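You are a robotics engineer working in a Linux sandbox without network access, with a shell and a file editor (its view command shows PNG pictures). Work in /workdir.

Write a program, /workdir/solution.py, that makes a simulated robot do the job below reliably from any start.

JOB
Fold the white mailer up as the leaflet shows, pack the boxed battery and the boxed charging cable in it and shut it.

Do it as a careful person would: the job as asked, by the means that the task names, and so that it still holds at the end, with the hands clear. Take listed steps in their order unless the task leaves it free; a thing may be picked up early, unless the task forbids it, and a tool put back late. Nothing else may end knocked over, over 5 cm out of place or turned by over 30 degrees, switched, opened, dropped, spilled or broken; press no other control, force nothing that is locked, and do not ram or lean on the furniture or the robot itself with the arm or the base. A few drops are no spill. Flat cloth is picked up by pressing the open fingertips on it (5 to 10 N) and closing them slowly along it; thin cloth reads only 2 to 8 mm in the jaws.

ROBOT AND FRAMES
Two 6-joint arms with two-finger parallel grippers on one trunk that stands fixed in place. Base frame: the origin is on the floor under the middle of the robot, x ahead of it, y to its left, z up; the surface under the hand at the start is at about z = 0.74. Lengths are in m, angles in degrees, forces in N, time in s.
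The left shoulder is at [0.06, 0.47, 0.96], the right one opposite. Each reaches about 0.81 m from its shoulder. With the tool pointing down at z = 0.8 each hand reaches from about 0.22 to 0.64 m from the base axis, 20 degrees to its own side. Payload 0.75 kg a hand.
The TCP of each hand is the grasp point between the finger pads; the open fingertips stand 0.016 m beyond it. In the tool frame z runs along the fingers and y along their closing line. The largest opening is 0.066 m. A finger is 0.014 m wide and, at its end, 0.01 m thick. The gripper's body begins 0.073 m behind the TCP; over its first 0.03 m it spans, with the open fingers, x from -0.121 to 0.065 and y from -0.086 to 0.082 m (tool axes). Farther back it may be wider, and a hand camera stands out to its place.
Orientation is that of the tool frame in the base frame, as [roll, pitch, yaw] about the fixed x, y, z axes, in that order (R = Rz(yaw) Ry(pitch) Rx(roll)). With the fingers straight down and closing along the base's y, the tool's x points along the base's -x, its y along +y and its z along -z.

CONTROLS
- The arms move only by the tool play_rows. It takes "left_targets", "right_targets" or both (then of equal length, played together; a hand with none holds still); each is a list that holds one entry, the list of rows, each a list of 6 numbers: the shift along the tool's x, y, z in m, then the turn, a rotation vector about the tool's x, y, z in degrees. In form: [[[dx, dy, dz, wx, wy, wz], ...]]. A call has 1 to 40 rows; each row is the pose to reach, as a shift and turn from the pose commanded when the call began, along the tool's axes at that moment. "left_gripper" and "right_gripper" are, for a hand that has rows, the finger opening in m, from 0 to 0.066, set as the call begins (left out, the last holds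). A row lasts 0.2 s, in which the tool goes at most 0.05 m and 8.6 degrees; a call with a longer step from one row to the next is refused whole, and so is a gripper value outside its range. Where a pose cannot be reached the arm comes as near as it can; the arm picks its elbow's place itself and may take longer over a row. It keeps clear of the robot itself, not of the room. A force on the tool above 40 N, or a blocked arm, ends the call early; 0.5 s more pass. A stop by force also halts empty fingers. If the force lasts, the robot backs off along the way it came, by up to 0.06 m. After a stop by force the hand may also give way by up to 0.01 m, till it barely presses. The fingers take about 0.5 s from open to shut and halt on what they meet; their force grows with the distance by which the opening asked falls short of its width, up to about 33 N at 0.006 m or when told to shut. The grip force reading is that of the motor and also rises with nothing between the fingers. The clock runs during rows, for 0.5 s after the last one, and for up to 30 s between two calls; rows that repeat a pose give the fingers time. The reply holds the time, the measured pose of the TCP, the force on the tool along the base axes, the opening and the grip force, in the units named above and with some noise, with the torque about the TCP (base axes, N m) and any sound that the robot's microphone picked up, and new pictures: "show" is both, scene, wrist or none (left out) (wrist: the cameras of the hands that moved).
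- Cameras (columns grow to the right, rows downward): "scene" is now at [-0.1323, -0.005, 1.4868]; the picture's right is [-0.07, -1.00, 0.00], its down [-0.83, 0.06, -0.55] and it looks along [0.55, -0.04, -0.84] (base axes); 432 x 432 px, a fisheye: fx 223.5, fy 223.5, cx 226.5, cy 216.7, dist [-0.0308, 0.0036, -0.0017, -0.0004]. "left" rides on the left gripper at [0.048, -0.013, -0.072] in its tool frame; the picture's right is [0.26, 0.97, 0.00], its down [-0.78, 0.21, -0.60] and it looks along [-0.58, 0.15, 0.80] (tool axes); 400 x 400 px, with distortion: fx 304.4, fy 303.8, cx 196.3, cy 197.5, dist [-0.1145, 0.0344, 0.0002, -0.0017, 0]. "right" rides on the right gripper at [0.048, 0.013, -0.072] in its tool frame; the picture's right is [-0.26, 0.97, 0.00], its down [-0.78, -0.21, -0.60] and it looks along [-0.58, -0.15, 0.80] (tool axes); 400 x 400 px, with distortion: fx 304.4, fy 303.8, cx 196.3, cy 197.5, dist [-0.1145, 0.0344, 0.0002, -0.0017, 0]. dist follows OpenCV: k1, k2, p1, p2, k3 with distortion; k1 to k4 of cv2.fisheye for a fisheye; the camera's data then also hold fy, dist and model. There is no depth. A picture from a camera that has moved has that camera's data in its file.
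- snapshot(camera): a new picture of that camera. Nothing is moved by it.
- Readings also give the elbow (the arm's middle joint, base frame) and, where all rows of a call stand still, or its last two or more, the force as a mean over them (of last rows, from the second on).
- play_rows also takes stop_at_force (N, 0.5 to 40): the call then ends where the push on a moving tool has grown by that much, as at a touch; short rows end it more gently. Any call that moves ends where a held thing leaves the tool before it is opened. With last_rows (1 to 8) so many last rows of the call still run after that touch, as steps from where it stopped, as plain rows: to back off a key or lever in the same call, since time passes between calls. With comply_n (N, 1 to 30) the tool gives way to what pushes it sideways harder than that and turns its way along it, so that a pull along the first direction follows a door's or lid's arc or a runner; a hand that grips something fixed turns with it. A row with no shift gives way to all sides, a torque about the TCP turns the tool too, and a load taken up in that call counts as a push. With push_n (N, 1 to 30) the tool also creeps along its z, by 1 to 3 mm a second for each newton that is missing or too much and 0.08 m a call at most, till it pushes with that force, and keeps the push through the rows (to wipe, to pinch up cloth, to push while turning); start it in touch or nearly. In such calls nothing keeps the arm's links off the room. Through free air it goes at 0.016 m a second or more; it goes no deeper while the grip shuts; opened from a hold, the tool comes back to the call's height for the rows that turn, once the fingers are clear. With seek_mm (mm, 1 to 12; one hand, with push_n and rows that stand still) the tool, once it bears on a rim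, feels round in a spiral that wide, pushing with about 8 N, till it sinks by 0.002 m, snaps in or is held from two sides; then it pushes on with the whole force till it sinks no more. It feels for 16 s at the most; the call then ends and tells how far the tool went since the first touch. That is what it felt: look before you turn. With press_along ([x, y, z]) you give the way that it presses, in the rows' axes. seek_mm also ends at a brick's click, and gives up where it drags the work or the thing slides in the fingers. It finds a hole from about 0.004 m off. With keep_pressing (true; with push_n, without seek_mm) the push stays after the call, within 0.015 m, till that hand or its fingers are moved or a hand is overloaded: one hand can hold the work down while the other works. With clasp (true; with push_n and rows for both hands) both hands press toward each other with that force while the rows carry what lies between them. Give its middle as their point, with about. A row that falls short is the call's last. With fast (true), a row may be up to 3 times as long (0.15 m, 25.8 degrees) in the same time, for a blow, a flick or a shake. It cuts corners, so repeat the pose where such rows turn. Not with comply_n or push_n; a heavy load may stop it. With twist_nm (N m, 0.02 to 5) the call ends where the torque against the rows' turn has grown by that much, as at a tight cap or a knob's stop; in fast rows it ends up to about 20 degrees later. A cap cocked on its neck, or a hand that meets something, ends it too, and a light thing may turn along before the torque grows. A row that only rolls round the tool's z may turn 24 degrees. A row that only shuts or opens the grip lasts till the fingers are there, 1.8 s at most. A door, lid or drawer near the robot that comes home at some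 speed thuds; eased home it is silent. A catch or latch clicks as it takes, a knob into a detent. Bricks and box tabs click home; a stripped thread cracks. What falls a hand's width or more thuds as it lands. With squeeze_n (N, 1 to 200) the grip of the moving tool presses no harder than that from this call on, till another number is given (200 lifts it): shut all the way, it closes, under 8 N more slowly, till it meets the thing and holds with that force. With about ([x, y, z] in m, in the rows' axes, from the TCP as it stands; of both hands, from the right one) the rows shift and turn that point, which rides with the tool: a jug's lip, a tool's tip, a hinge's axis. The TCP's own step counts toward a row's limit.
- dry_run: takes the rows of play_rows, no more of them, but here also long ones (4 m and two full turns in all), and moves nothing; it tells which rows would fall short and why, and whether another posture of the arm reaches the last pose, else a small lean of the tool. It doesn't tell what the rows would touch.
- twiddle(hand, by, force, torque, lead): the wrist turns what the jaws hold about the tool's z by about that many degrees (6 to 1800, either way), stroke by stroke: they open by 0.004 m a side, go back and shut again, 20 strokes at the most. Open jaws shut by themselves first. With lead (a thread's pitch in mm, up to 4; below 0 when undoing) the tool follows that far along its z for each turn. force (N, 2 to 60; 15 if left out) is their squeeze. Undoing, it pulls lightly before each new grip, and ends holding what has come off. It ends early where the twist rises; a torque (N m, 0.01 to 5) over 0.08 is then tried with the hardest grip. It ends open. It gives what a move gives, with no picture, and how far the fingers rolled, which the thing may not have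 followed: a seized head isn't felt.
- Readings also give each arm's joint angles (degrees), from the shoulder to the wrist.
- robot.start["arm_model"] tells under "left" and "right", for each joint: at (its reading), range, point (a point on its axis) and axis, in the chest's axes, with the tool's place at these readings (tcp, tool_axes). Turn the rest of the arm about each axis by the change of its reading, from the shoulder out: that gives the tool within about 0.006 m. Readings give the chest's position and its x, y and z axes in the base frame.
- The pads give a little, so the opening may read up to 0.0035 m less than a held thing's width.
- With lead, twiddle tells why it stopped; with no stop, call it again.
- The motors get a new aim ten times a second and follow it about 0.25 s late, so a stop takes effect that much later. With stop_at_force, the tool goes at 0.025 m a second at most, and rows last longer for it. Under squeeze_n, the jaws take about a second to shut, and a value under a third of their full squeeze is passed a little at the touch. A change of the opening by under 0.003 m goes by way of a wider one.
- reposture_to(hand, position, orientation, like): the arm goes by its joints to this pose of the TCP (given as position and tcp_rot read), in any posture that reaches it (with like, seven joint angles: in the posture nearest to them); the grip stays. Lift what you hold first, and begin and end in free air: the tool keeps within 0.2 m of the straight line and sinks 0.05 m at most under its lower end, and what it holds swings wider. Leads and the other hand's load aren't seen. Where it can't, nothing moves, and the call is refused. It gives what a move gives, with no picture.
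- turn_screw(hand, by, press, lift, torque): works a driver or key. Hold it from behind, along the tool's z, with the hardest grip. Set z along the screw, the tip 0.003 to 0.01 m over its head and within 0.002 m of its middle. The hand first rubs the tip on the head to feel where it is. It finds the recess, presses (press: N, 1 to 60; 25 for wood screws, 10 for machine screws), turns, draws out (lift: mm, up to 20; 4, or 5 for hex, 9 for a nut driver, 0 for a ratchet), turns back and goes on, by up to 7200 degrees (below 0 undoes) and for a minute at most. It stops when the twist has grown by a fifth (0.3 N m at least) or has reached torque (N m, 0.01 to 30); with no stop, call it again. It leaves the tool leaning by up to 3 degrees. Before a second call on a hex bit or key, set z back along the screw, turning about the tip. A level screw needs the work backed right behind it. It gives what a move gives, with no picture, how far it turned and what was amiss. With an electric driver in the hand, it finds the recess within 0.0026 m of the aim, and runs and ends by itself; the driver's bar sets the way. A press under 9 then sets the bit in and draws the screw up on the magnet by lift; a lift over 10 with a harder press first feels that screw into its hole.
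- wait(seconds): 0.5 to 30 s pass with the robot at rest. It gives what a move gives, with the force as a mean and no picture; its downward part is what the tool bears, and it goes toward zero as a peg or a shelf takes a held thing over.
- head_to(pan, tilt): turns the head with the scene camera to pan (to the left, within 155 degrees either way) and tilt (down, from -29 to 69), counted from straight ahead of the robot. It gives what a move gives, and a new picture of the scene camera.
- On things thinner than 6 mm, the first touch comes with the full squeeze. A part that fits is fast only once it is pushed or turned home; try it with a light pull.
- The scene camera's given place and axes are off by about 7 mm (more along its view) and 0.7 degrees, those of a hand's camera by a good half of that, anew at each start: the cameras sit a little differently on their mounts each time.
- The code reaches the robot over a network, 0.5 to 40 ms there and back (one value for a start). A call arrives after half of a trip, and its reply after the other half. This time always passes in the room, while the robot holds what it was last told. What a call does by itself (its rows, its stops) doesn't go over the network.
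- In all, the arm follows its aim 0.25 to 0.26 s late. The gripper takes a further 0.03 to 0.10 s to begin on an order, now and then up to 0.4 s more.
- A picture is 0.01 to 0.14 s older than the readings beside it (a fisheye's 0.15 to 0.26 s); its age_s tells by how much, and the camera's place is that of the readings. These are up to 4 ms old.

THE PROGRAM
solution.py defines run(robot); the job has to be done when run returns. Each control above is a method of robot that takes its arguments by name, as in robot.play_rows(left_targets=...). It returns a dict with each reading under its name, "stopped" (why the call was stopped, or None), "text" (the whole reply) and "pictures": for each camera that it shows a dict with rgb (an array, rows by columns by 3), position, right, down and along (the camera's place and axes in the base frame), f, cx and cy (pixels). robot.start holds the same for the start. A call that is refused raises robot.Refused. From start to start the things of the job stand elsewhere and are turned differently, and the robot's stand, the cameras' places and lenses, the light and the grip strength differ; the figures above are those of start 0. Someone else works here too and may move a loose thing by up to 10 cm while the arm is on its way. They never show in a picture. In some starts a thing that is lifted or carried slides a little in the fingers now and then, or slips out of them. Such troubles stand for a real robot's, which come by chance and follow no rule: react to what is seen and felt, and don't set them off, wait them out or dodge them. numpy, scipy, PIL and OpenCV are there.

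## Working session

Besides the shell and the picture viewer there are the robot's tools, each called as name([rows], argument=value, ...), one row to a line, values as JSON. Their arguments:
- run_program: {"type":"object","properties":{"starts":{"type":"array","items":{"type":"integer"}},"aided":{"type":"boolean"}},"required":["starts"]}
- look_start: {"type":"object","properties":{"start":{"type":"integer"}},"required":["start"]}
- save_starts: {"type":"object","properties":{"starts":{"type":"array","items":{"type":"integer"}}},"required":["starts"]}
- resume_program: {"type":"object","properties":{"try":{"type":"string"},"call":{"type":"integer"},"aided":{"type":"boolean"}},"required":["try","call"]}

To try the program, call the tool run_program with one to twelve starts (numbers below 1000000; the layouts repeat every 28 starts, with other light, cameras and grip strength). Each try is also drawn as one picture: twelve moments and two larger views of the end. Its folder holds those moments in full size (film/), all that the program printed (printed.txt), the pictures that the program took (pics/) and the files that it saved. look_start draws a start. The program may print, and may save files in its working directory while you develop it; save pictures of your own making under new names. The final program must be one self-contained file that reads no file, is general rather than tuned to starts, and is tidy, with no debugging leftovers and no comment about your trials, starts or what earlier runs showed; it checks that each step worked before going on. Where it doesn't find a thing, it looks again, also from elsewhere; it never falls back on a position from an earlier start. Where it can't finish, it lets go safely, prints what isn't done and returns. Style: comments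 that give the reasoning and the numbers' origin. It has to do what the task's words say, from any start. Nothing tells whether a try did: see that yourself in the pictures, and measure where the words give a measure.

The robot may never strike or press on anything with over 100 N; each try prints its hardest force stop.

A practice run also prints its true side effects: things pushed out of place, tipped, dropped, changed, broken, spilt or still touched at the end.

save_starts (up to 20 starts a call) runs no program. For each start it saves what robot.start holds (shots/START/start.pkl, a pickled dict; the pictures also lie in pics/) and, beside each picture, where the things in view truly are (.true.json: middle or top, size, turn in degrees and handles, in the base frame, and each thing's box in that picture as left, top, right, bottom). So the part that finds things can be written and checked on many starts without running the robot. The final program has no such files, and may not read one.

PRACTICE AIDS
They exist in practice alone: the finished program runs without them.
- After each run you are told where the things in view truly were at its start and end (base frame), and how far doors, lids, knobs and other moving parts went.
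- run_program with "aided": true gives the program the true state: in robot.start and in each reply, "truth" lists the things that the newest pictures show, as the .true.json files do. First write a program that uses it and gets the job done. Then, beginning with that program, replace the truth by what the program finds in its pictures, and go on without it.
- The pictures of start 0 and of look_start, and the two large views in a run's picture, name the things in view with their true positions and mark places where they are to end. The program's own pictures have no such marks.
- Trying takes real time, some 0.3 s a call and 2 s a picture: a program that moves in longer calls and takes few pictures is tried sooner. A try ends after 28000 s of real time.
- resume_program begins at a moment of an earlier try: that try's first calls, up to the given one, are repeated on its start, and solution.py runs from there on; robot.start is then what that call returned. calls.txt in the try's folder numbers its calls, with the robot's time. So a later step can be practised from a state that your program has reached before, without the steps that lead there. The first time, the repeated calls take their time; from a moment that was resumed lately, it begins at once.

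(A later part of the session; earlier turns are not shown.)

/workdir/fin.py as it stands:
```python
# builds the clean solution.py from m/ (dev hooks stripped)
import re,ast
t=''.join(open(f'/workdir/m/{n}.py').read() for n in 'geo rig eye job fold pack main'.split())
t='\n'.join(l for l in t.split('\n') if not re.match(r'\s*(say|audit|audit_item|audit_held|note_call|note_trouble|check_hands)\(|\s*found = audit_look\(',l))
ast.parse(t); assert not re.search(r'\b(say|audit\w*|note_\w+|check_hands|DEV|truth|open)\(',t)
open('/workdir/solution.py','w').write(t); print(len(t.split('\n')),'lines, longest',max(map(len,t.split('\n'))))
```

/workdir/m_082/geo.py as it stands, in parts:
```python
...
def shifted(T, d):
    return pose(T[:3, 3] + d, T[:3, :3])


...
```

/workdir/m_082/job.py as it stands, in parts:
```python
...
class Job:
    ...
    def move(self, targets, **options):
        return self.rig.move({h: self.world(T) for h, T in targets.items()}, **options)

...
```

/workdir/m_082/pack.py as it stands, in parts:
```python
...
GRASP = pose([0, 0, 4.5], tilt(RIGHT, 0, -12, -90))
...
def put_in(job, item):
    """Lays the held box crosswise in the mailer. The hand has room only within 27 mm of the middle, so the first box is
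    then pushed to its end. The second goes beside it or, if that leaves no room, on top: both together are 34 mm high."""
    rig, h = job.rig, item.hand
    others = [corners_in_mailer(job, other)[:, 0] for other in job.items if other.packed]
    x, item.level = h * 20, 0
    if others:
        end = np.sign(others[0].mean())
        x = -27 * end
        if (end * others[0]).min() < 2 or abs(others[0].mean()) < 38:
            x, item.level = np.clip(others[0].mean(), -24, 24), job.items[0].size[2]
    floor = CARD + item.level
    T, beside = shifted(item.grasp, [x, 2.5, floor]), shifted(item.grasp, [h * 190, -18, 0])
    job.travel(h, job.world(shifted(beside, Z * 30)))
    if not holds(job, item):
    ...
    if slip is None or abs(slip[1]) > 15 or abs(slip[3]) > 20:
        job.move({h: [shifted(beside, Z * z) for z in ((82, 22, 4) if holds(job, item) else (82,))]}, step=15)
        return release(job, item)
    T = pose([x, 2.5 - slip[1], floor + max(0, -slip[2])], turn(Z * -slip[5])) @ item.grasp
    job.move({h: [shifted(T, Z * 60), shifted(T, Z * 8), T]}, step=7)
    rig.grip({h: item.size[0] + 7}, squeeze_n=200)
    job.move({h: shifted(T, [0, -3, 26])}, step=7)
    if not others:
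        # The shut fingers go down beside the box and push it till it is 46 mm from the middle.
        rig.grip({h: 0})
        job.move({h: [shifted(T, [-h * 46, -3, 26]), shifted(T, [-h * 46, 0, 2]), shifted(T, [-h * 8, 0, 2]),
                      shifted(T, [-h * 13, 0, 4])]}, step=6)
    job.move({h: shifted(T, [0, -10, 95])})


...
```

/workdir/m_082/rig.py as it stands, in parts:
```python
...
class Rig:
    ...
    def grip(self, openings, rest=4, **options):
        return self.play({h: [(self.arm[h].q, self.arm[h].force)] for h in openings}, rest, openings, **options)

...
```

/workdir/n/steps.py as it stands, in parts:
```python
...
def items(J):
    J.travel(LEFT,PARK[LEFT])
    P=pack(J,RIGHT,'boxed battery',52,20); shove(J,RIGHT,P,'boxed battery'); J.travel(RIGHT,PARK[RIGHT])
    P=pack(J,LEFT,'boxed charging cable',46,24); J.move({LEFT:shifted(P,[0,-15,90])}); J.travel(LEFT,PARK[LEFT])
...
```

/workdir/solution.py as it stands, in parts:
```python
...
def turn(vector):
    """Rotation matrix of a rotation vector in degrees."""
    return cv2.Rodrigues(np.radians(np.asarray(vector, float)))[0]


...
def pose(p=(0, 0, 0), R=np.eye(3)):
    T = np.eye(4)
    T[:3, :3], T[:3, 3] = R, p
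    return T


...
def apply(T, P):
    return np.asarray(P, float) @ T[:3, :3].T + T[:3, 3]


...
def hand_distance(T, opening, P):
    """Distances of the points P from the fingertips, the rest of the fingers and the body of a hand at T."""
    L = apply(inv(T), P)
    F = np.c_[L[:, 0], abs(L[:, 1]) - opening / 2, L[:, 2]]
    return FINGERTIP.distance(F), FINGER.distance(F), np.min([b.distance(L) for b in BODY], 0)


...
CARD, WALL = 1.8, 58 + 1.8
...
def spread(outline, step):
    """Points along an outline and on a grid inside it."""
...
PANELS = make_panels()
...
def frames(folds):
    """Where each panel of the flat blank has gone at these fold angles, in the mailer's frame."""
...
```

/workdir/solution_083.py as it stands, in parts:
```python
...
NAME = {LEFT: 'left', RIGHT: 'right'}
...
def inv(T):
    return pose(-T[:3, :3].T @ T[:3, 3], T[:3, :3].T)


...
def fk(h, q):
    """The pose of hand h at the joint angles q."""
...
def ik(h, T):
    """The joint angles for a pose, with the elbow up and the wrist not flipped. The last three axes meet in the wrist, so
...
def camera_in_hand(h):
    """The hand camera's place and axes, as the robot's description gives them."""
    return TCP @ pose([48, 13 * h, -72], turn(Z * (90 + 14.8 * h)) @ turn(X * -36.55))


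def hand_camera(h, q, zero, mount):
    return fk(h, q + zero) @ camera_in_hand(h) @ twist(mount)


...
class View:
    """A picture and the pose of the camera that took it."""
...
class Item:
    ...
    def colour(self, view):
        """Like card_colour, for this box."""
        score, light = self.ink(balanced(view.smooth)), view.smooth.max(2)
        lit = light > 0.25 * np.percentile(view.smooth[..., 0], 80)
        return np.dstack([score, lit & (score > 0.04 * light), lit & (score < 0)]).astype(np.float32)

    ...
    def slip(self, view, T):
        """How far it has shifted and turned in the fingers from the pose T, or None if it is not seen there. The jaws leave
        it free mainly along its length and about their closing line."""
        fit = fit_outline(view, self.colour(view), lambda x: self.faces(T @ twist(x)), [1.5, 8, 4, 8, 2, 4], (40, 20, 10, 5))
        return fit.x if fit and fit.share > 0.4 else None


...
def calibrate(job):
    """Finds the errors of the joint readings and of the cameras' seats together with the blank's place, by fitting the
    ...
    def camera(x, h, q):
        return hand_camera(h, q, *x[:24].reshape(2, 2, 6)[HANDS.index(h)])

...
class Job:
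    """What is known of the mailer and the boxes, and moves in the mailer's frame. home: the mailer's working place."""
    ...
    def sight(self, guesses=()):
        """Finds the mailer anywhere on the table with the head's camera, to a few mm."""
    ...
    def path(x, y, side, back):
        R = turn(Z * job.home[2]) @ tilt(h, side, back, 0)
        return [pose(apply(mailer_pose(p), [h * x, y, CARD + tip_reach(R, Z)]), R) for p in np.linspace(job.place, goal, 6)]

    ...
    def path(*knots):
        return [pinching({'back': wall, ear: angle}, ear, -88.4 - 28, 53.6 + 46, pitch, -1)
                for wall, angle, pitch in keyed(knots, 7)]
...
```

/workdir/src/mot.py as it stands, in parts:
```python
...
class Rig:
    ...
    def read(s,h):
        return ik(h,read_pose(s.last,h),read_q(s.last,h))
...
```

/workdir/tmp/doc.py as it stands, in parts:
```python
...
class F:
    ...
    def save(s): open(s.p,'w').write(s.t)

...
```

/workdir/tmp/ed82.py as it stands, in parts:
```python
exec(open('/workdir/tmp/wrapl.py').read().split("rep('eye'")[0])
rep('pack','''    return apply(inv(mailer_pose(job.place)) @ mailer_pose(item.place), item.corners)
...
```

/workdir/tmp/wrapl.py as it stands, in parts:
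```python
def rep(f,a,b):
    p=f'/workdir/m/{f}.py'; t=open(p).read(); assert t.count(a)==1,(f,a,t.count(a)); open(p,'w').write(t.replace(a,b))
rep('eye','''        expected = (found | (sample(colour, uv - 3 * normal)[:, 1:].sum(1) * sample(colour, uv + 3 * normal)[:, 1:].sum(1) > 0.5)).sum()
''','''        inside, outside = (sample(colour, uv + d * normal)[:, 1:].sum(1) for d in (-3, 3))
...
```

```bash
cd /workdir; cat > tmp/mont.py <<'E'
import sys
from PIL import Image,ImageDraw
d=sys.argv[1]; ns=sys.argv[2:]
W=Image.new('RGB',(4*400,((len(ns)+3)//4)*400))
for i,n in enumerate(ns):
    im=Image.open(f'/workdir/runs/{d}/pics/{n}.png').convert('RGB').resize((400,400),Image.LANCZOS)
    ImageDraw.Draw(im).text((4,4),n,fill=(255,0,0)); W.paste(im,(i%4*400,i//4*400))
W.save('/workdir/tmp/a.png')
E
python3 tmp/mont.py 083_start25 310_right 312_right 321_right 331_right 335_right 337_right 362_right 366_left 381_left 388_left 390_left 410_left; sed -n 305,392p runs/083_start25/calls.txt | tr '\n' ';'
```

```text
305 789.5 s play_rows;306 797.9 s play_rows;307 800.0 s play_rows;308 801.3 s play_rows;309 803.4 s play_rows;310 804.8 s play_rows;311 806.5 s play_rows;312 808.2 s play_rows;313 809.5 s play_rows;314 811.2 s play_rows;315 815.5 s play_rows;316 822.9 s play_rows;317 822.9 s snapshot;318 830.6 s play_rows;319 831.9 s play_rows;320 831.9 s snapshot;321 841.9 s play_rows;322 844.9 s play_rows;323 846.0 s play_rows;324 846.0 s snapshot;325 849.5 s play_rows;326 849.5 s snapshot;327 852.2 s play_rows;328 852.2 s snapshot;329 853.9 s play_rows;330 853.9 s snapshot;331 855.5 s play_rows;332 857.6 s play_rows;333 858.6 s play_rows;334 859.5 s play_rows;335 861.6 s play_rows;336 863.1 s play_rows;337 870.0 s play_rows;338 873.5 s play_rows;339 873.6 s snapshot;340 876.8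 s play_rows;341 878.5 s play_rows;342 880.0 s play_rows;343 881.9 s play_rows;344 887.2 s play_rows;345 888.3 s play_rows;346 888.3 s snapshot;347 890.4 s play_rows;348 890.4 s snapshot;349 891.8 s play_rows;350 895.5 s play_rows;351 897.6 s play_rows;352 899.5 s play_rows;353 900.8 s play_rows;354 901.6 s play_rows;355 902.9 s play_rows;356 908.1 s play_rows;357 914.9 s play_rows;358 920.4 s wait;359 923.1 s play_rows;360 924.5 s play_rows;361 926.2 s play_rows;362 927.5 s play_rows;363 929.0 s play_rows;364 934.1 s play_rows;365 937.1 s play_rows;366 938.2 s play_rows;367 938.2 s snapshot;368 941.4 s play_rows;369 944.4 s play_rows;370 945.7 s play_rows;371 945.7 s snapshot;372 947.1 s play_rows;373 950.7 s play_rows;374 952.8 s play_rows;375 954.7 s play_rows;376 956.0 s play_rows;377 956.8 s play_rows;378 958.1 s play_rows;379 963.5 s play_rows;380 970.2 s play_rows;381 975.8 s wait;382 978.5 s play_rows;383 979.8 s play_rows;384 981.5 s play_rows;385 983.0 s play_rows;386 984.5 s play_rows;387 990.0 s play_rows;388 993.0 s play_rows;389 994.2 s play_rows;390 994.2 s snapshot;391 1000.5 s play_rows;392 1002.7 s play_rows;
```

View /workdir/tmp/a.png

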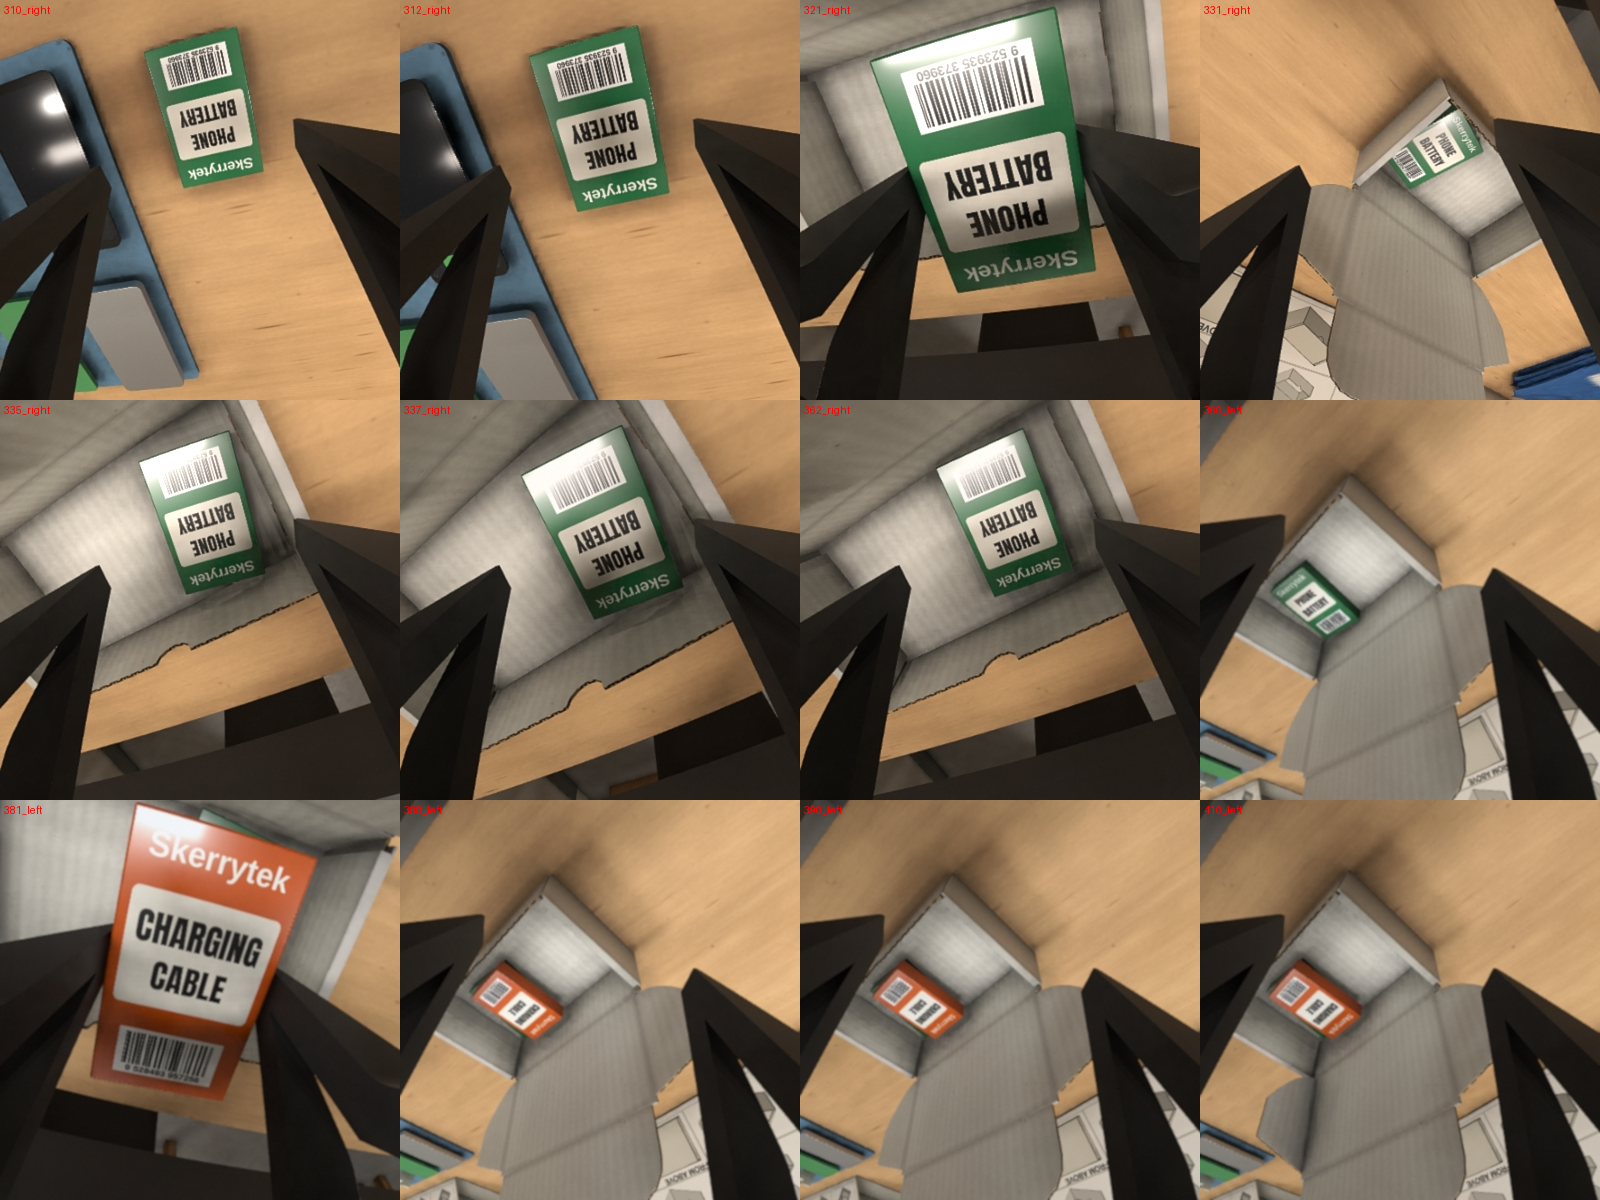

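```bash
cd /workdir; grep -n "slip" m/*.py | head; for d in runs/081_start*; do echo $d; grep -i "^slip\|packed off" $d/out.txt | head -3 | cut -c1-170; done
```

```text
m/eye.py:339:    def slip(self, view, T):
m/pack.py:118:    slipped."""
m/pack.py:229:    slip = item.slip(rig.view(h), rig.tip(h) @ inv(item.grasp)) if holds(job, item) else None
m/pack.py:230:    # A box that hangs askew is set down beside the mailer to be taken anew; a small slip is made up for.
m/pack.py:231:    if slip is None or abs(slip[1]) > 15 or abs(slip[3]) > 20:
m/pack.py:234:    T = pose([x, 2.5 - slip[1], floor + max(0, -slip[2])], turn(Z * -slip[5])) @ item.grasp
runs/081_start115
T 361 packed off [ 0.2  0.1 -0.7] [-1. -0.  1.] Rt=89 ('battery', ([45.4,  0.1, 10. ]), 0) ('cable', ([-313.6,   87.4,    9. ]), -4)
T 388 packed off [ 0.1  0.2 -0.6] [ 1. -0. -1.] Ri=91 ('battery', ([45.2, -0. , 10. ]), 0) ('cable', ([-64.7,  -9.7,  25. ]), 3)
T 415 packed off [-5.4 20.4 -2.6] [-0. -0.  0.]  ('battery', ([35.2, -3.4, 10. ]), -1) ('cable', ([-54.6, -12.4,  11. ]), -3)
runs/081_start119
T 363 packed off [ 1.8 -0.9 -0.5] [ 1. -1.  0.] Rbe=89 Rt=89 Ri=91 ('battery', ([48.9,  7.3, 10. ]), 8) ('cable', ([-252.9,  168.6,    9. ]), -10)
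T 392 packed off [ 2.   2.8 -0.5] [-0. -0. -0.]  ('battery', ([45.4,  7.5, 10. ]), 8) ('cable', ([-30.6,   3.9,  11. ]), 0)
T 600 packed off [ 2.2 -0.9 -1. ] 
runs/081_start121
T 341 packed off [-1.  -1.  -0.4] [-1. -1.  1.] Rt=90 ('battery', ([47. ,  0.9, 10. ]), 1) ('cable', ([-330.3, -103.7,    9. ]), 67)
T 361 packed off [-0.3  1.5  0. ] [-2. -0. -0.]  ('battery', ([44.5,  1.6, 10. ]), 1) ('cable', ([-311.2,  -42.2,    9. ]), 67)
T 388 packed off [ 0.1  1.6 -0. ] [-1.  0.  1.]  ('battery', ([44.5,  2.2, 10. ]), 1) ('cable', ([-28.7,   4.5,  11. ]), 0)
runs/081_start125
T 345 packed off [ 0.1 -1.1 -0.5] [-1. -0.  1.] Rt=90 ('battery', ([48.5,  1.3, 10. ]), -1) ('cable', ([-337.6,  -82.5,    9. ]), 14)
T 375 packed off [-0.7  0.3 -0.2] [-1. -2.  1.]  ('battery', ([47. ,  0.8, 10. ]), -1) ('cable', ([-29. ,   2.2,  11. ]), 0)
T 488 packed off [-0.2 -1.1 -0. ]  ('battery', ([48.7,  1.1, 10. ]), -1)
runs/081_start141
T 369 packed off [ 0.1 -0.6 -0.4] [-1.  1.  2.] Rt=90 ('battery', ([46. ,  1.5, 10. ]), 1) ('cable', ([-219. ,  134.7,    9. ]), 1)
T 403 packed off [ 0.7  0.5 -0.1] [1. 0. 0.] Ri=90 ('battery', ([45.8,  2.3, 10. ]), 1) ('cable', ([-29.3,   5.8,  11. ]), 0)
T 516 packed off [ 0.  -1.  -0.2]  ('battery', ([47.5,  0.6, 10. ]), 1)
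runs/081_start143
T 360 packed off [ 0.5 -0.4 -0.6] [ 0. -1.  0.] Rt=90 ('battery', ([46.1,  2.8, 10. ]), 1) ('cable', ([-317.4,   79.6,    9. ]), -3)
T 394 packed off [-0.9  1.7 -0.4] [-2. -0.  2.]  ('battery', ([44. ,  1.7, 10. ]), 1) ('cable', ([-31.1,   1.3,  11. ]), 0)
T 507 packed off [ 1.  -0.3 -0.2] 
runs/081_start145
T 314 packed off [-0.6 -0.3  0.2] [-0. -1. -2.] Rt=91 Ri=90 ('battery', ([14.2,  1.3, 10. ]), -7) ('cable', ([-305.1,  -35.6,    9. ]), 69)
T 324 packed off [-0.1 -0.2  0.2] [ 0. -0. -1.]  ('battery', ([14.1,  1.8, 10. ]), -7) ('cable', ([-305.2,  -35.2,    9. ]), 69)
T 356 packed off [-1.1  1.9  0.6] [0. 0. 0.]  ('battery', ([12.,  1., 10.]), -7) ('cable', ([10. ,  4.1, 27. ]), 0)
runs/081_start147
T 355 packed off [ 2.  -0.6 -0.7] [1. 1. 1.] Rbe=89 Rt=90 Ri=91 ('battery', ([48.5,  4.9, 10. ]), -1) ('cable', ([-260.,  158.,    9.]), -9)
T 390 packed off [ 2.9  2.1 -0.7] [-1.  1. -0.]  ('battery', ([45.9,  5.7, 10. ]), -1) ('cable', ([-33.1,   3.8,  11. ]), -1)
T 512 packed off [ 4.6 -1.  -0.7] 
runs/081_start150
T 324 packed off [ 0.2  0.5 -0.6] [ 1.  1. -0.] Rt=90 Ri=91 ('battery', ([56. , -5.5, 10. ]), -1) ('cable', ([-301.4,  174.9,    9. ]), -8)
T 347 packed off [12.4 15.1 -2.1] [ 1.  0. -2.] Rbe=89 ('battery', ([41. ,  4.6, 10. ]), -2) ('cable', ([-301.2,  175.2,    9. ]), -8)
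T 366 packed off [10.9 15.2 -0.2] [ 1.  0. -2.]  ('battery', ([40.6,  4.6, 10. ]), -1) ('cable', ([-289.8,  157.5,    9. ]), -7)
runs/081_start153
T 320 packed off [ 0.4 -0.5 -0.3] [ 0. -0.  1.] Rt=90 ('battery', ([46.1,  2.7, 10. ]), 0) ('cable', ([-340. ,  -83.5,    9. ]), 14)
T 343 packed off [-0.4  0.4 -0.2] [-2. -0. -0.] Ri=90 ('battery', ([45.2,  2.1, 10. ]), 0) ('cable', ([-61.9,  -9.9,  11. ]), -1)
T 371 packed off [ 11.1 -15.   -0.7] [-1.  1. -0.]  ('battery', ([61.2, 13.4, 10. ]), -1) ('cable', ([-45.9,   2.8,  11. ]), -1)
runs/081_start156
T 366 packed off [ 1.  -1.8  0.2] [ 1. -1.  1.] Rbe=89 Rt=90 Ri=90 ('battery', ([50. ,  5.5, 10. ]), 2) ('cable', ([-336.,  -24.,    9.]), -2)
T 399 packed off [0.1 1.6 0.2] [-1. -1.  1.]  ('battery', ([46.5,  4.9, 10. ]), 2) ('cable', ([-31.8,   0.7,  11. ]), 0)
T 512 packed off [ 0.7 -1.3  0.5] 
runs/081_start159
T 353 packed off [-1.  -1.1 -0.2] [-1. -1.  1.] Rbe=89 Rt=89 Ri=91 ('battery', ([37.3, -7.5, 10. ]), 0) ('cable', ([-273.2,  120.2,    9. ]), -2)
T 376 packed off [11.5  0.6  1.5] [ 1.  0. -1.]  ('battery', ([35.7,  5.9, 10. ]), 2) ('cable', ([-273.,  121.,    9.]), -2)
T 395 packed off [8.9 1.5 2.6] [ 1.  1. -2.]  ('battery', ([35.4,  4. , 10. ]), 3) ('cable', ([-268.5,  117. ,    9. ]), -3)
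```

```bash
cd /workdir; export OMP_NUM_THREADS=1; cat runs/083_start25/pics/321_right.json | head -c 900; echo; cat > tmp/sl.py <<'E'
import sys,glob,json,os,numpy as np
from PIL import Image
sys.path.insert(0,'/workdir')
import importlib.util
sp=importlib.util.spec_from_file_location('S','/workdir/solution_083.py'); S=importlib.util.module_from_spec(sp); sp.loader.exec_module(S)
np.set_printoptions(precision=1,suppress=True)
def load(p):
    j=json.load(open(p[:-4]+'.json')); j=j.get('camera',j) if isinstance(j.get('camera'),dict) else j
    j['rgb']=np.array(Image.open(p).convert('RGB')); return j
def q_of(h,pic):
    return S.ik(h,S.View(pic).camera@S.inv(S.camera_in_hand(h)))
d=sys.argv[1]
class R: start={}
job=S.Job(R())
ps=sorted(glob.glob(d+'/pics/*.png'))
sc=[p for p in ps if 'scene' in p][2]
job.scenes=lambda: iter([S.View(load(sc))])
job.sight()
hand=[p for p in ps if 'scene' not in p][2:]
it=iter(hand[:12]); cur={}
def travel(h,T,**k):
    pic=load(next(it)); cur['q']=q_of(h,pic); return {'pictures':{S.NAME[h]:pic}}
job.travel=travel; job.park=lambda *a:None; job.rig.read_joints=lambda h:cur['q']
S.survey_postures=lambda job,h:[np.ones(6)*30]*6
pl=S.calibrate(job)
out=[]
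for p in hand[12:]:
    h=1 if 'right' in p else -1
    item=job.items[0 if h==1 else 1]; pic=load(p)
    v=S.View(pic); 
    if (item.colour(v)[...,1]>0).mean()<0.09: continue
    arm=job.rig.arm[h]; q=q_of(h,pic)
    v=S.View(pic,S.hand_camera(h,q,arm.zero,arm.mount))
    s=item.slip(v,S.fk(h,q+arm.zero)@S.inv(S.GRASP))
    print(os.path.basename(d),os.path.basename(p),s)
E
ls -d runs/083_* | xargs -P 6 -n 1 python3 tmp/sl.py 2>&1 | sort
```

```text
{"position": [0.3728, -0.0411, 0.9199], "right": [-0.2057, -0.977, -0.0558], "down": [-0.8623, 0.154, 0.4823], "along": [-0.4626, 0.1475, -0.8742], "f": 304.4, "cx": 196.3, "cy": 197.5, "fy": 303.8, "dist": [-0.1145, 0.0344, 0.0002, -0.0017, 0], "model": "radial", "age_s": 0.025}
083_start20 337_right.png [ 0.4 -2.   2.2 -0.1 -0.2 -0. ]
083_start20 365_left.png [-0.4 -3.1 -1.8 -0.2  0.7 -0.1]
083_start21 304_right.png [ 0.2  0.5  1.   0.2 -0.3 -0.2]
083_start21 334_left.png [-0.4  0.8  0.  -1.1  1.3 -0.2]
083_start22 314_right.png [-0.2 -1.4  0.2  0.8 -0.6 -0.2]
083_start22 362_left.png [-1.1 -1.3  0.6 -1.2  0.4  0.2]
083_start23 300_right.png [ 0.7  0.1  0.2  0.3 -0.4  0.1]
083_start23 329_left.png [ 0.2 -0.4 -1.5 -0.5  0.9 -0. ]
083_start24 315_right.png [ 0.6 -1.4  1.7 -0.2 -0.2 -0.3]
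083_start24 343_left.png [ 0.2 -1.6 -1.6 -0.8  0.6 -0.3]
083_start25 321_right.png [-0.6 -0.9  0.7  0.6 -0.5 -0.4]
083_start25 381_left.png [-0.  -0.2 -1.  -0.7  0.7 -0.2]
083_start26 298_right.png [ 0.8 -0.7  1.   0.6 -0.2 -0.1]
083_start26 327_left.png [-0.2 -1.1 -0.4 -1.6  0.2  9.2]
083_start27 323_right.png [ 0.2 -1.5  0.8  0.4 -0.2 -0. ]
083_start3001 290_right.png [ 0.4 -0.3  0.6  0.6 -0.2 -0. ]
083_start57 313_right.png [ 0.6 -1.5 -2.9  0.2 -0.3  0.2]
083_start57 348_left.png [ 0.3 -0.8  1.7 -0.6  0.8 -0.2]
083_start612346 311_right.png [ 1.  -1.3 -3.8  0.1 -0.3  0.2]
083_start70010 302_right.png [ 1.   0.4  0.6  0.4 -0.   0.3]
083_start70010 331_left.png [-0.9  1.5 -1.2 -0.1  0.1 -0.1]
```

```bash
cd /workdir; cat > tmp/m2.py <<'E'
import glob,os
from PIL import Image,ImageDraw
S={'20':337,'21':304,'22':314,'23':300,'24':315,'25':321,'26':298,'27':323,'3001':290,'57':313,'612346':311,'70010':302}
W=Image.new('RGB',(4*360,3*360))
for i,(s,n) in enumerate(S.items()):
    ps=[p for p in sorted(glob.glob(f'/workdir/runs/083_start{s}/pics/*_right.png')) if int(os.path.basename(p)[:3])>n]
    im=Image.open(ps[0]).convert('RGB').crop((130,50,350,270)).resize((360,360),Image.LANCZOS)
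    ImageDraw.Draw(im).text((4,4),s+' '+os.path.basename(ps[0]),fill=(255,0,0)); W.paste(im,(i%4*360,i//4*360))
W.save('/workdir/tmp/a.png')
E
python3 tmp/m2.py; ls runs/083_start22/pics | grep png | sed -n '50,80p' | tr '\n' ' '
```

```text
301_scene.png 303_right.png 305_right.png 314_right.png 324_right.png 328_left.png 331_right.png 333_scene.png 335_left.png 337_left.png 347_scene.png 349_left.png 351_left.png 362_left.png 370_left.png 372_left.png 392_left.png 396_right.png 416_right.png 422_right.png 437_right.png 442_right.png 455_right.png 
```

View /workdir/tmp/a.png

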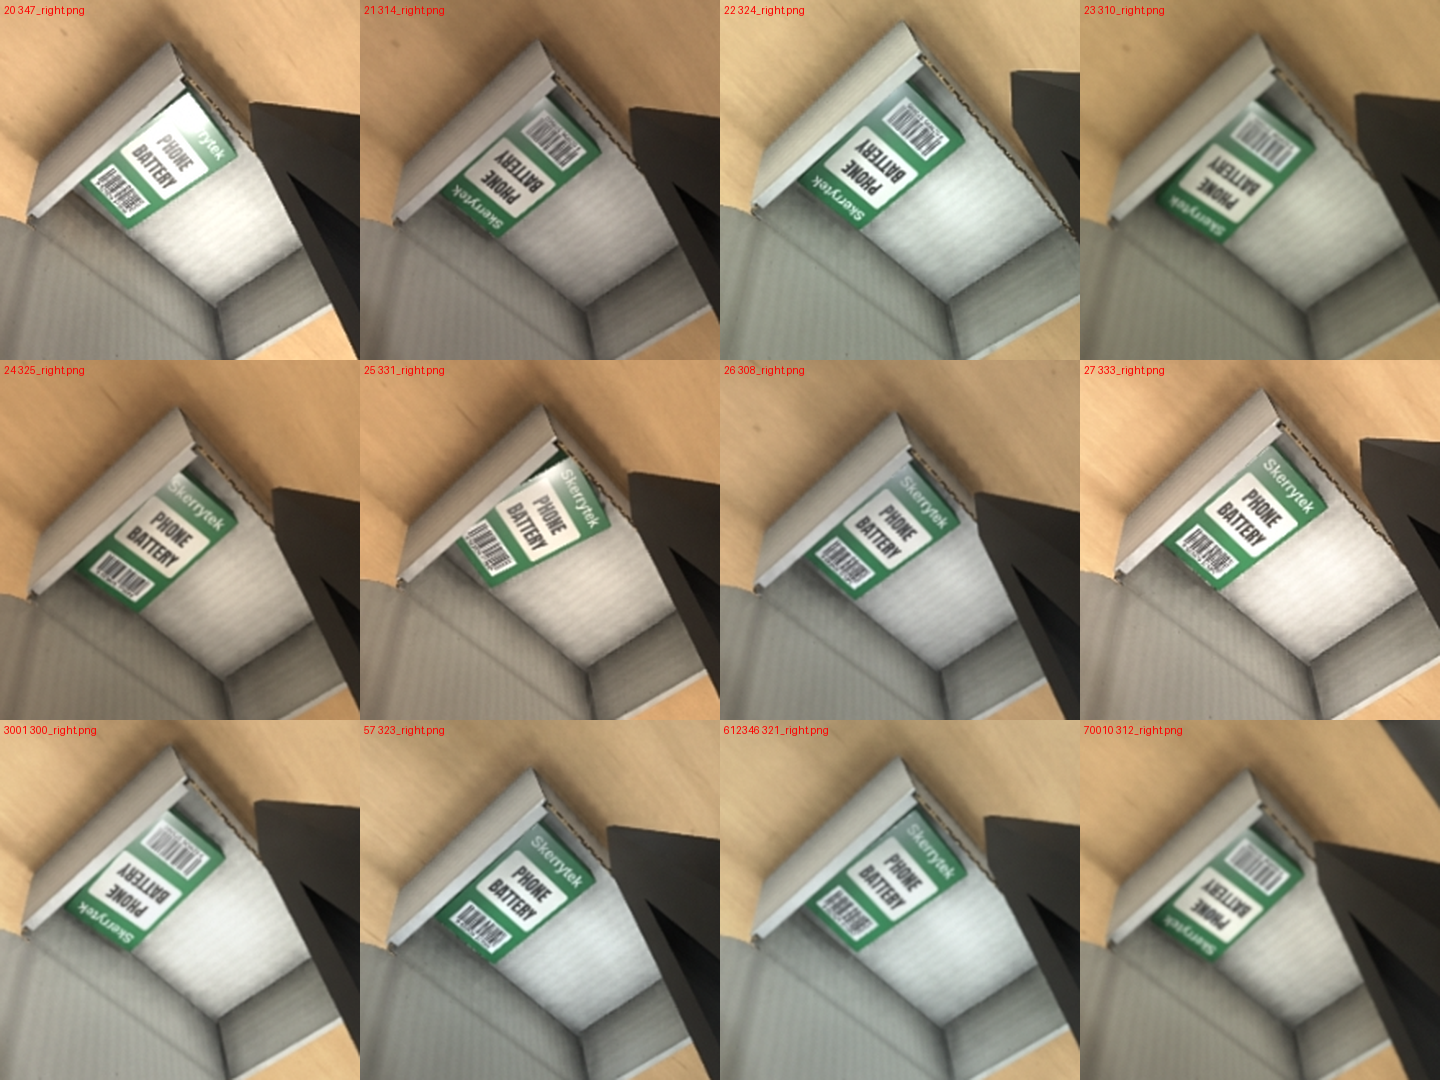

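```bash
cd /workdir; export OMP_NUM_THREADS=1; python3 - <<'E'
exec(open('/workdir/tmp/wrapl.py').read().split("rep('eye'")[0])
rep('pack',"    x, item.level = h * 20, 0\n","    x, item.level = h * 24, 0\n")
rep('pack',"""        # The shut fingers go down beside the box and push it till it is 46 mm from the middle.
        rig.grip({h: 0})
        job.move({h: [shifted(T, [-h * 46, -3, 26]), shifted(T, [-h * 46, 0, 2]), shifted(T, [-h * 8, 0, 2]),
                      shifted(T, [-h * 13, 0, 4])]}, step=6)
    job.move({h: shifted(T, [0, -10, 95])})
""","""        # The shut fingers go down beside the box's middle and push it on by 20 mm. A longer push would turn it askew.
        rig.grip({h: 0})
        T = shifted(GRASP, [h * 8, 2.5, floor])
        job.move({h: [shifted(T, [-h * back, y, z]) for back, y, z in ((30, -3, 26), (30, 0, 2), (0, 0, 2), (5, 0, 4))]}, step=6)
    job.move({h: shifted(T, [0, -10, 95])})
""")
E
sed -n '/^def put_in/,/^def seen_inside/p' m/pack.py; ./b.sh ""; cat tmp/fake.py | head -60; python3 tmp/fake.py 2>&1 | tail -8
```

```text
def put_in(job, item):
    """Lays the held box crosswise in the mailer. The hand has room only within 27 mm of the middle, so the first box is
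    then pushed to its end. The second goes beside it or, if that leaves no room, on top: both together are 34 mm high."""
    rig, h = job.rig, item.hand
    others = [corners_in_mailer(job, other)[:, 0] for other in job.items if other.packed]
    x, item.level = h * 24, 0
    if others:
        end = np.sign(others[0].mean())
        x = -27 * end
        if (end * others[0]).min() < 2 or abs(others[0].mean()) < 38:
            x, item.level = np.clip(others[0].mean(), -24, 24), job.items[0].size[2]
    floor = CARD + item.level
    T, beside = shifted(item.grasp, [x, 2.5, floor]), shifted(item.grasp, [h * 190, -18, 0])
    job.travel(h, job.world(shifted(beside, Z * 30)))
    if not holds(job, item):
        return release(job, item)
    # 82 mm clears the 58 mm wall.
    job.move({h: [shifted(beside, Z * 82), shifted(T, [0, -6, 82 - floor])]}, step=20)
    slip = item.slip(rig.view(h), rig.tip(h) @ inv(item.grasp)) if holds(job, item) else None
    # A box that hangs askew is set down beside the mailer to be taken anew; a small slip is made up for.
    if slip is None or abs(slip[1]) > 15 or abs(slip[3]) > 20:
        job.move({h: [shifted(beside, Z * z) for z in ((82, 22, 4) if holds(job, item) else (82,))]}, step=15)
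        return release(job, item)
    T = pose([x, 2.5 - slip[1], floor + max(0, -slip[2])], turn(Z * -slip[5])) @ item.grasp
    job.move({h: [shifted(T, Z * 60), shifted(T, Z * 8), T]}, step=7)
    rig.grip({h: item.size[0] + 7}, squeeze_n=200)
    job.move({h: shifted(T, [0, -3, 26])}, step=7)
    if not others:
        # The shut fingers go down beside the box's middle and push it on by 20 mm. A longer push would turn it askew.
        rig.grip({h: 0})
        T = shifted(GRASP, [h * 8, 2.5, floor])
        job.move({h: [shifted(T, [-h * back, y, z]) for back, y, z in ((30, -3, 26), (30, 0, 2), (0, 0, 2), (5, 0, 4))]}, step=6)
    job.move({h: shifted(T, [0, -10, 95])})


def seen_inside(job, item):
# offline: run the steps against a robot that does exactly what is asked (finds planning errors). args: start x y yaw home_x
import sys,time,pickle,glob
exec(open('/workdir/solution.py').read())
np.set_printoptions(precision=1,suppress=True,linewidth=200)
say=lambda *a:print(*a)
audit=audit_held=lambda *a,**k:None
def fcall(self,name,**args):
    self.n=getattr(self,'n',0)+1
    return {**self.last,'stopped':None}
Rig.clicks=property(lambda s:2,lambda s,v:0); Rig.call=fcall; Rig.read_joints=lambda self,h:self.arm[h].q; Rig.view=lambda s,h:None; Rig.width=lambda s,h:1
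holds=lambda j,i:j.rig.arm[i.hand].opening==0; clear_way=lambda j:0; Job.sight=lambda s:0; Job.scenes=lambda s:[0]
def fmeasure(s,v,near):
    if near is job.place:
        if s.taken is None: return None
        s.place=np.r_[apply(mailer_pose(near),[47 if s.hand==1 else -25,2,0])[:2],near[2]]
    else: s.place=np.array(near,float)
    return 0
Item.measure=fmeasure; Item.slip=lambda *a:np.zeros(6)
def fit_mailer(view,place,folds,guesses,reaches): return place,dict(folds),Fit(0,np.zeros(3),1,0,0,0)
audit_look=lambda j,h,v,g,f:f
class R: start=pickle.load(open('/workdir/shots/5/start.pkl','rb'))
for place,home,its in eval(sys.argv[1]) if len(sys.argv)>1 else [((304,-8,-81),(345,0,-90),((323,-343,127),(296,302,161)))]:
    Item.find=lambda s,*a:(1,np.array(its[s.name=='cable'],float))
    job=Job(R); job.place=np.array(place,float); job.home=np.array(home,float); t=time.time()
    for h in HANDS: job.rig.arm[h].q=ik(h,PARK[h]); job.rig.arm[h].adopt(PARK[h],ik(h,PARK[h]))
    try:
        for title,step in STEPS[1:int(sys.argv[2]) if len(sys.argv)>2 else 99]: step(job)
        print(place,home,'ok',job.rig.n,round(time.time()-t,1),'s')
    except Exception as e: print(place,home,'FAIL',title,repr(e)[:200],[f'{f.name}:{f.lineno}' for f in traceback.extract_tb(e.__traceback__)][1:])
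sight battery 1 [ 323. -343.  127.]
width battery 1
sight cable 1 [296. 302. 161.]
width cable 1
HANDS 288 17
(304, -8, -81) (345, 0, -90) ok 300 27.6 s
```

```bash
cd /workdir; export OMP_NUM_THREADS=1; python3 - <<'E'
exec(open('/workdir/tmp/wrapl.py').read().split("rep('eye'")[0])
rep('pack',"push it on by 20 mm. A longer push would turn it askew.","push it on by 20 mm; the longer a push, the more it can turn.")
E
python3 fin.py; python3 - <<'E'
exec(open('/workdir/solution.py').read())
folds=dict.fromkeys(PANELS,90); folds.update({'floor':0,'back':86,'lid':-3,'tuck':0,('wing',1):0,('wing',-1):0})
F=frames(folds); C=np.concatenate([apply(F[n],spread(PANELS[n][3],3)) for n in PANELS if n!='floor'])
for x,o in ((20,59),(24,59),(27,53),(-27,53),(24,53)):
  for sk in (0,10,-10):
    print(x,o,sk,[np.round([d.min() for d in hand_distance(shifted(pose(R=turn(Z*sk))@GRASP,[x,2.5,CARD+z]),o,C)],1) for z in (0,26)])
E
```

```text
1930 lines, longest 129
20 59 0 [array([26.4,  7.9,  9.6]), array([26.4, 18.3, 12. ])]
20 59 10 [array([21.2,  2.7,  6.2]), array([21.5, 13.6,  8.1])]
20 59 -10 [array([22.2,  6.5,  6.1]), array([21.8, 19.7,  7.9])]
24 59 0 [array([22.4,  4.6,  9.6]), array([22.4, 15. , 12. ])]
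24 59 10 [array([17.8, -0. ,  5.9]), array([17.9, 10.9,  8.2])]
24 59 -10 [array([18.6,  6.5,  5.9]), array([18.4, 17.1,  8.3])]
27 53 0 [array([22.4,  4.6,  9.6]), array([22.4, 15. , 12. ])]
27 53 10 [array([17.8,  0. ,  5.9]), array([18. , 10.6,  8.2])]
27 53 -10 [array([18.6,  7. ,  5.9]), array([18.4, 17. ,  8.3])]
-27 53 0 [array([22.4,  4.6,  9.6]), array([22.4, 15. , 12. ])]
-27 53 10 [array([18.6,  7. ,  5.9]), array([18.4, 17. ,  8.2])]
-27 53 -10 [array([17.8,  0. ,  5.9]), array([18. , 10.6,  8.3])]
24 53 0 [array([25.4,  7. ,  9.6]), array([25.4, 17.4, 12. ])]
24 53 10 [array([20.3,  2.1,  5.9]), array([20.6, 12.8,  8.2])]
24 53 -10 [array([21.3,  6.8,  5.9]), array([20.9, 19.6,  8.3])]
```

```bash
cd /workdir; python3 -c "
import random
random.seed(5)
L=list(range(28)); random.shuffle(L)
print([l+28*random.randrange(20,35000) for l in L+L[:8]])"
```

```text
[293416, 132576, 255205, 816818, 233054, 243217, 3835, 10329, 384900, 395965, 304918, 306046, 531427, 576118, 365533, 376323, 333905, 361817, 703759, 548842, 40124, 663336, 761928, 305110, 267915, 484675, 120072, 609523, 553536, 6772, 620605, 121690, 569334, 652633, 562211, 882753]
```

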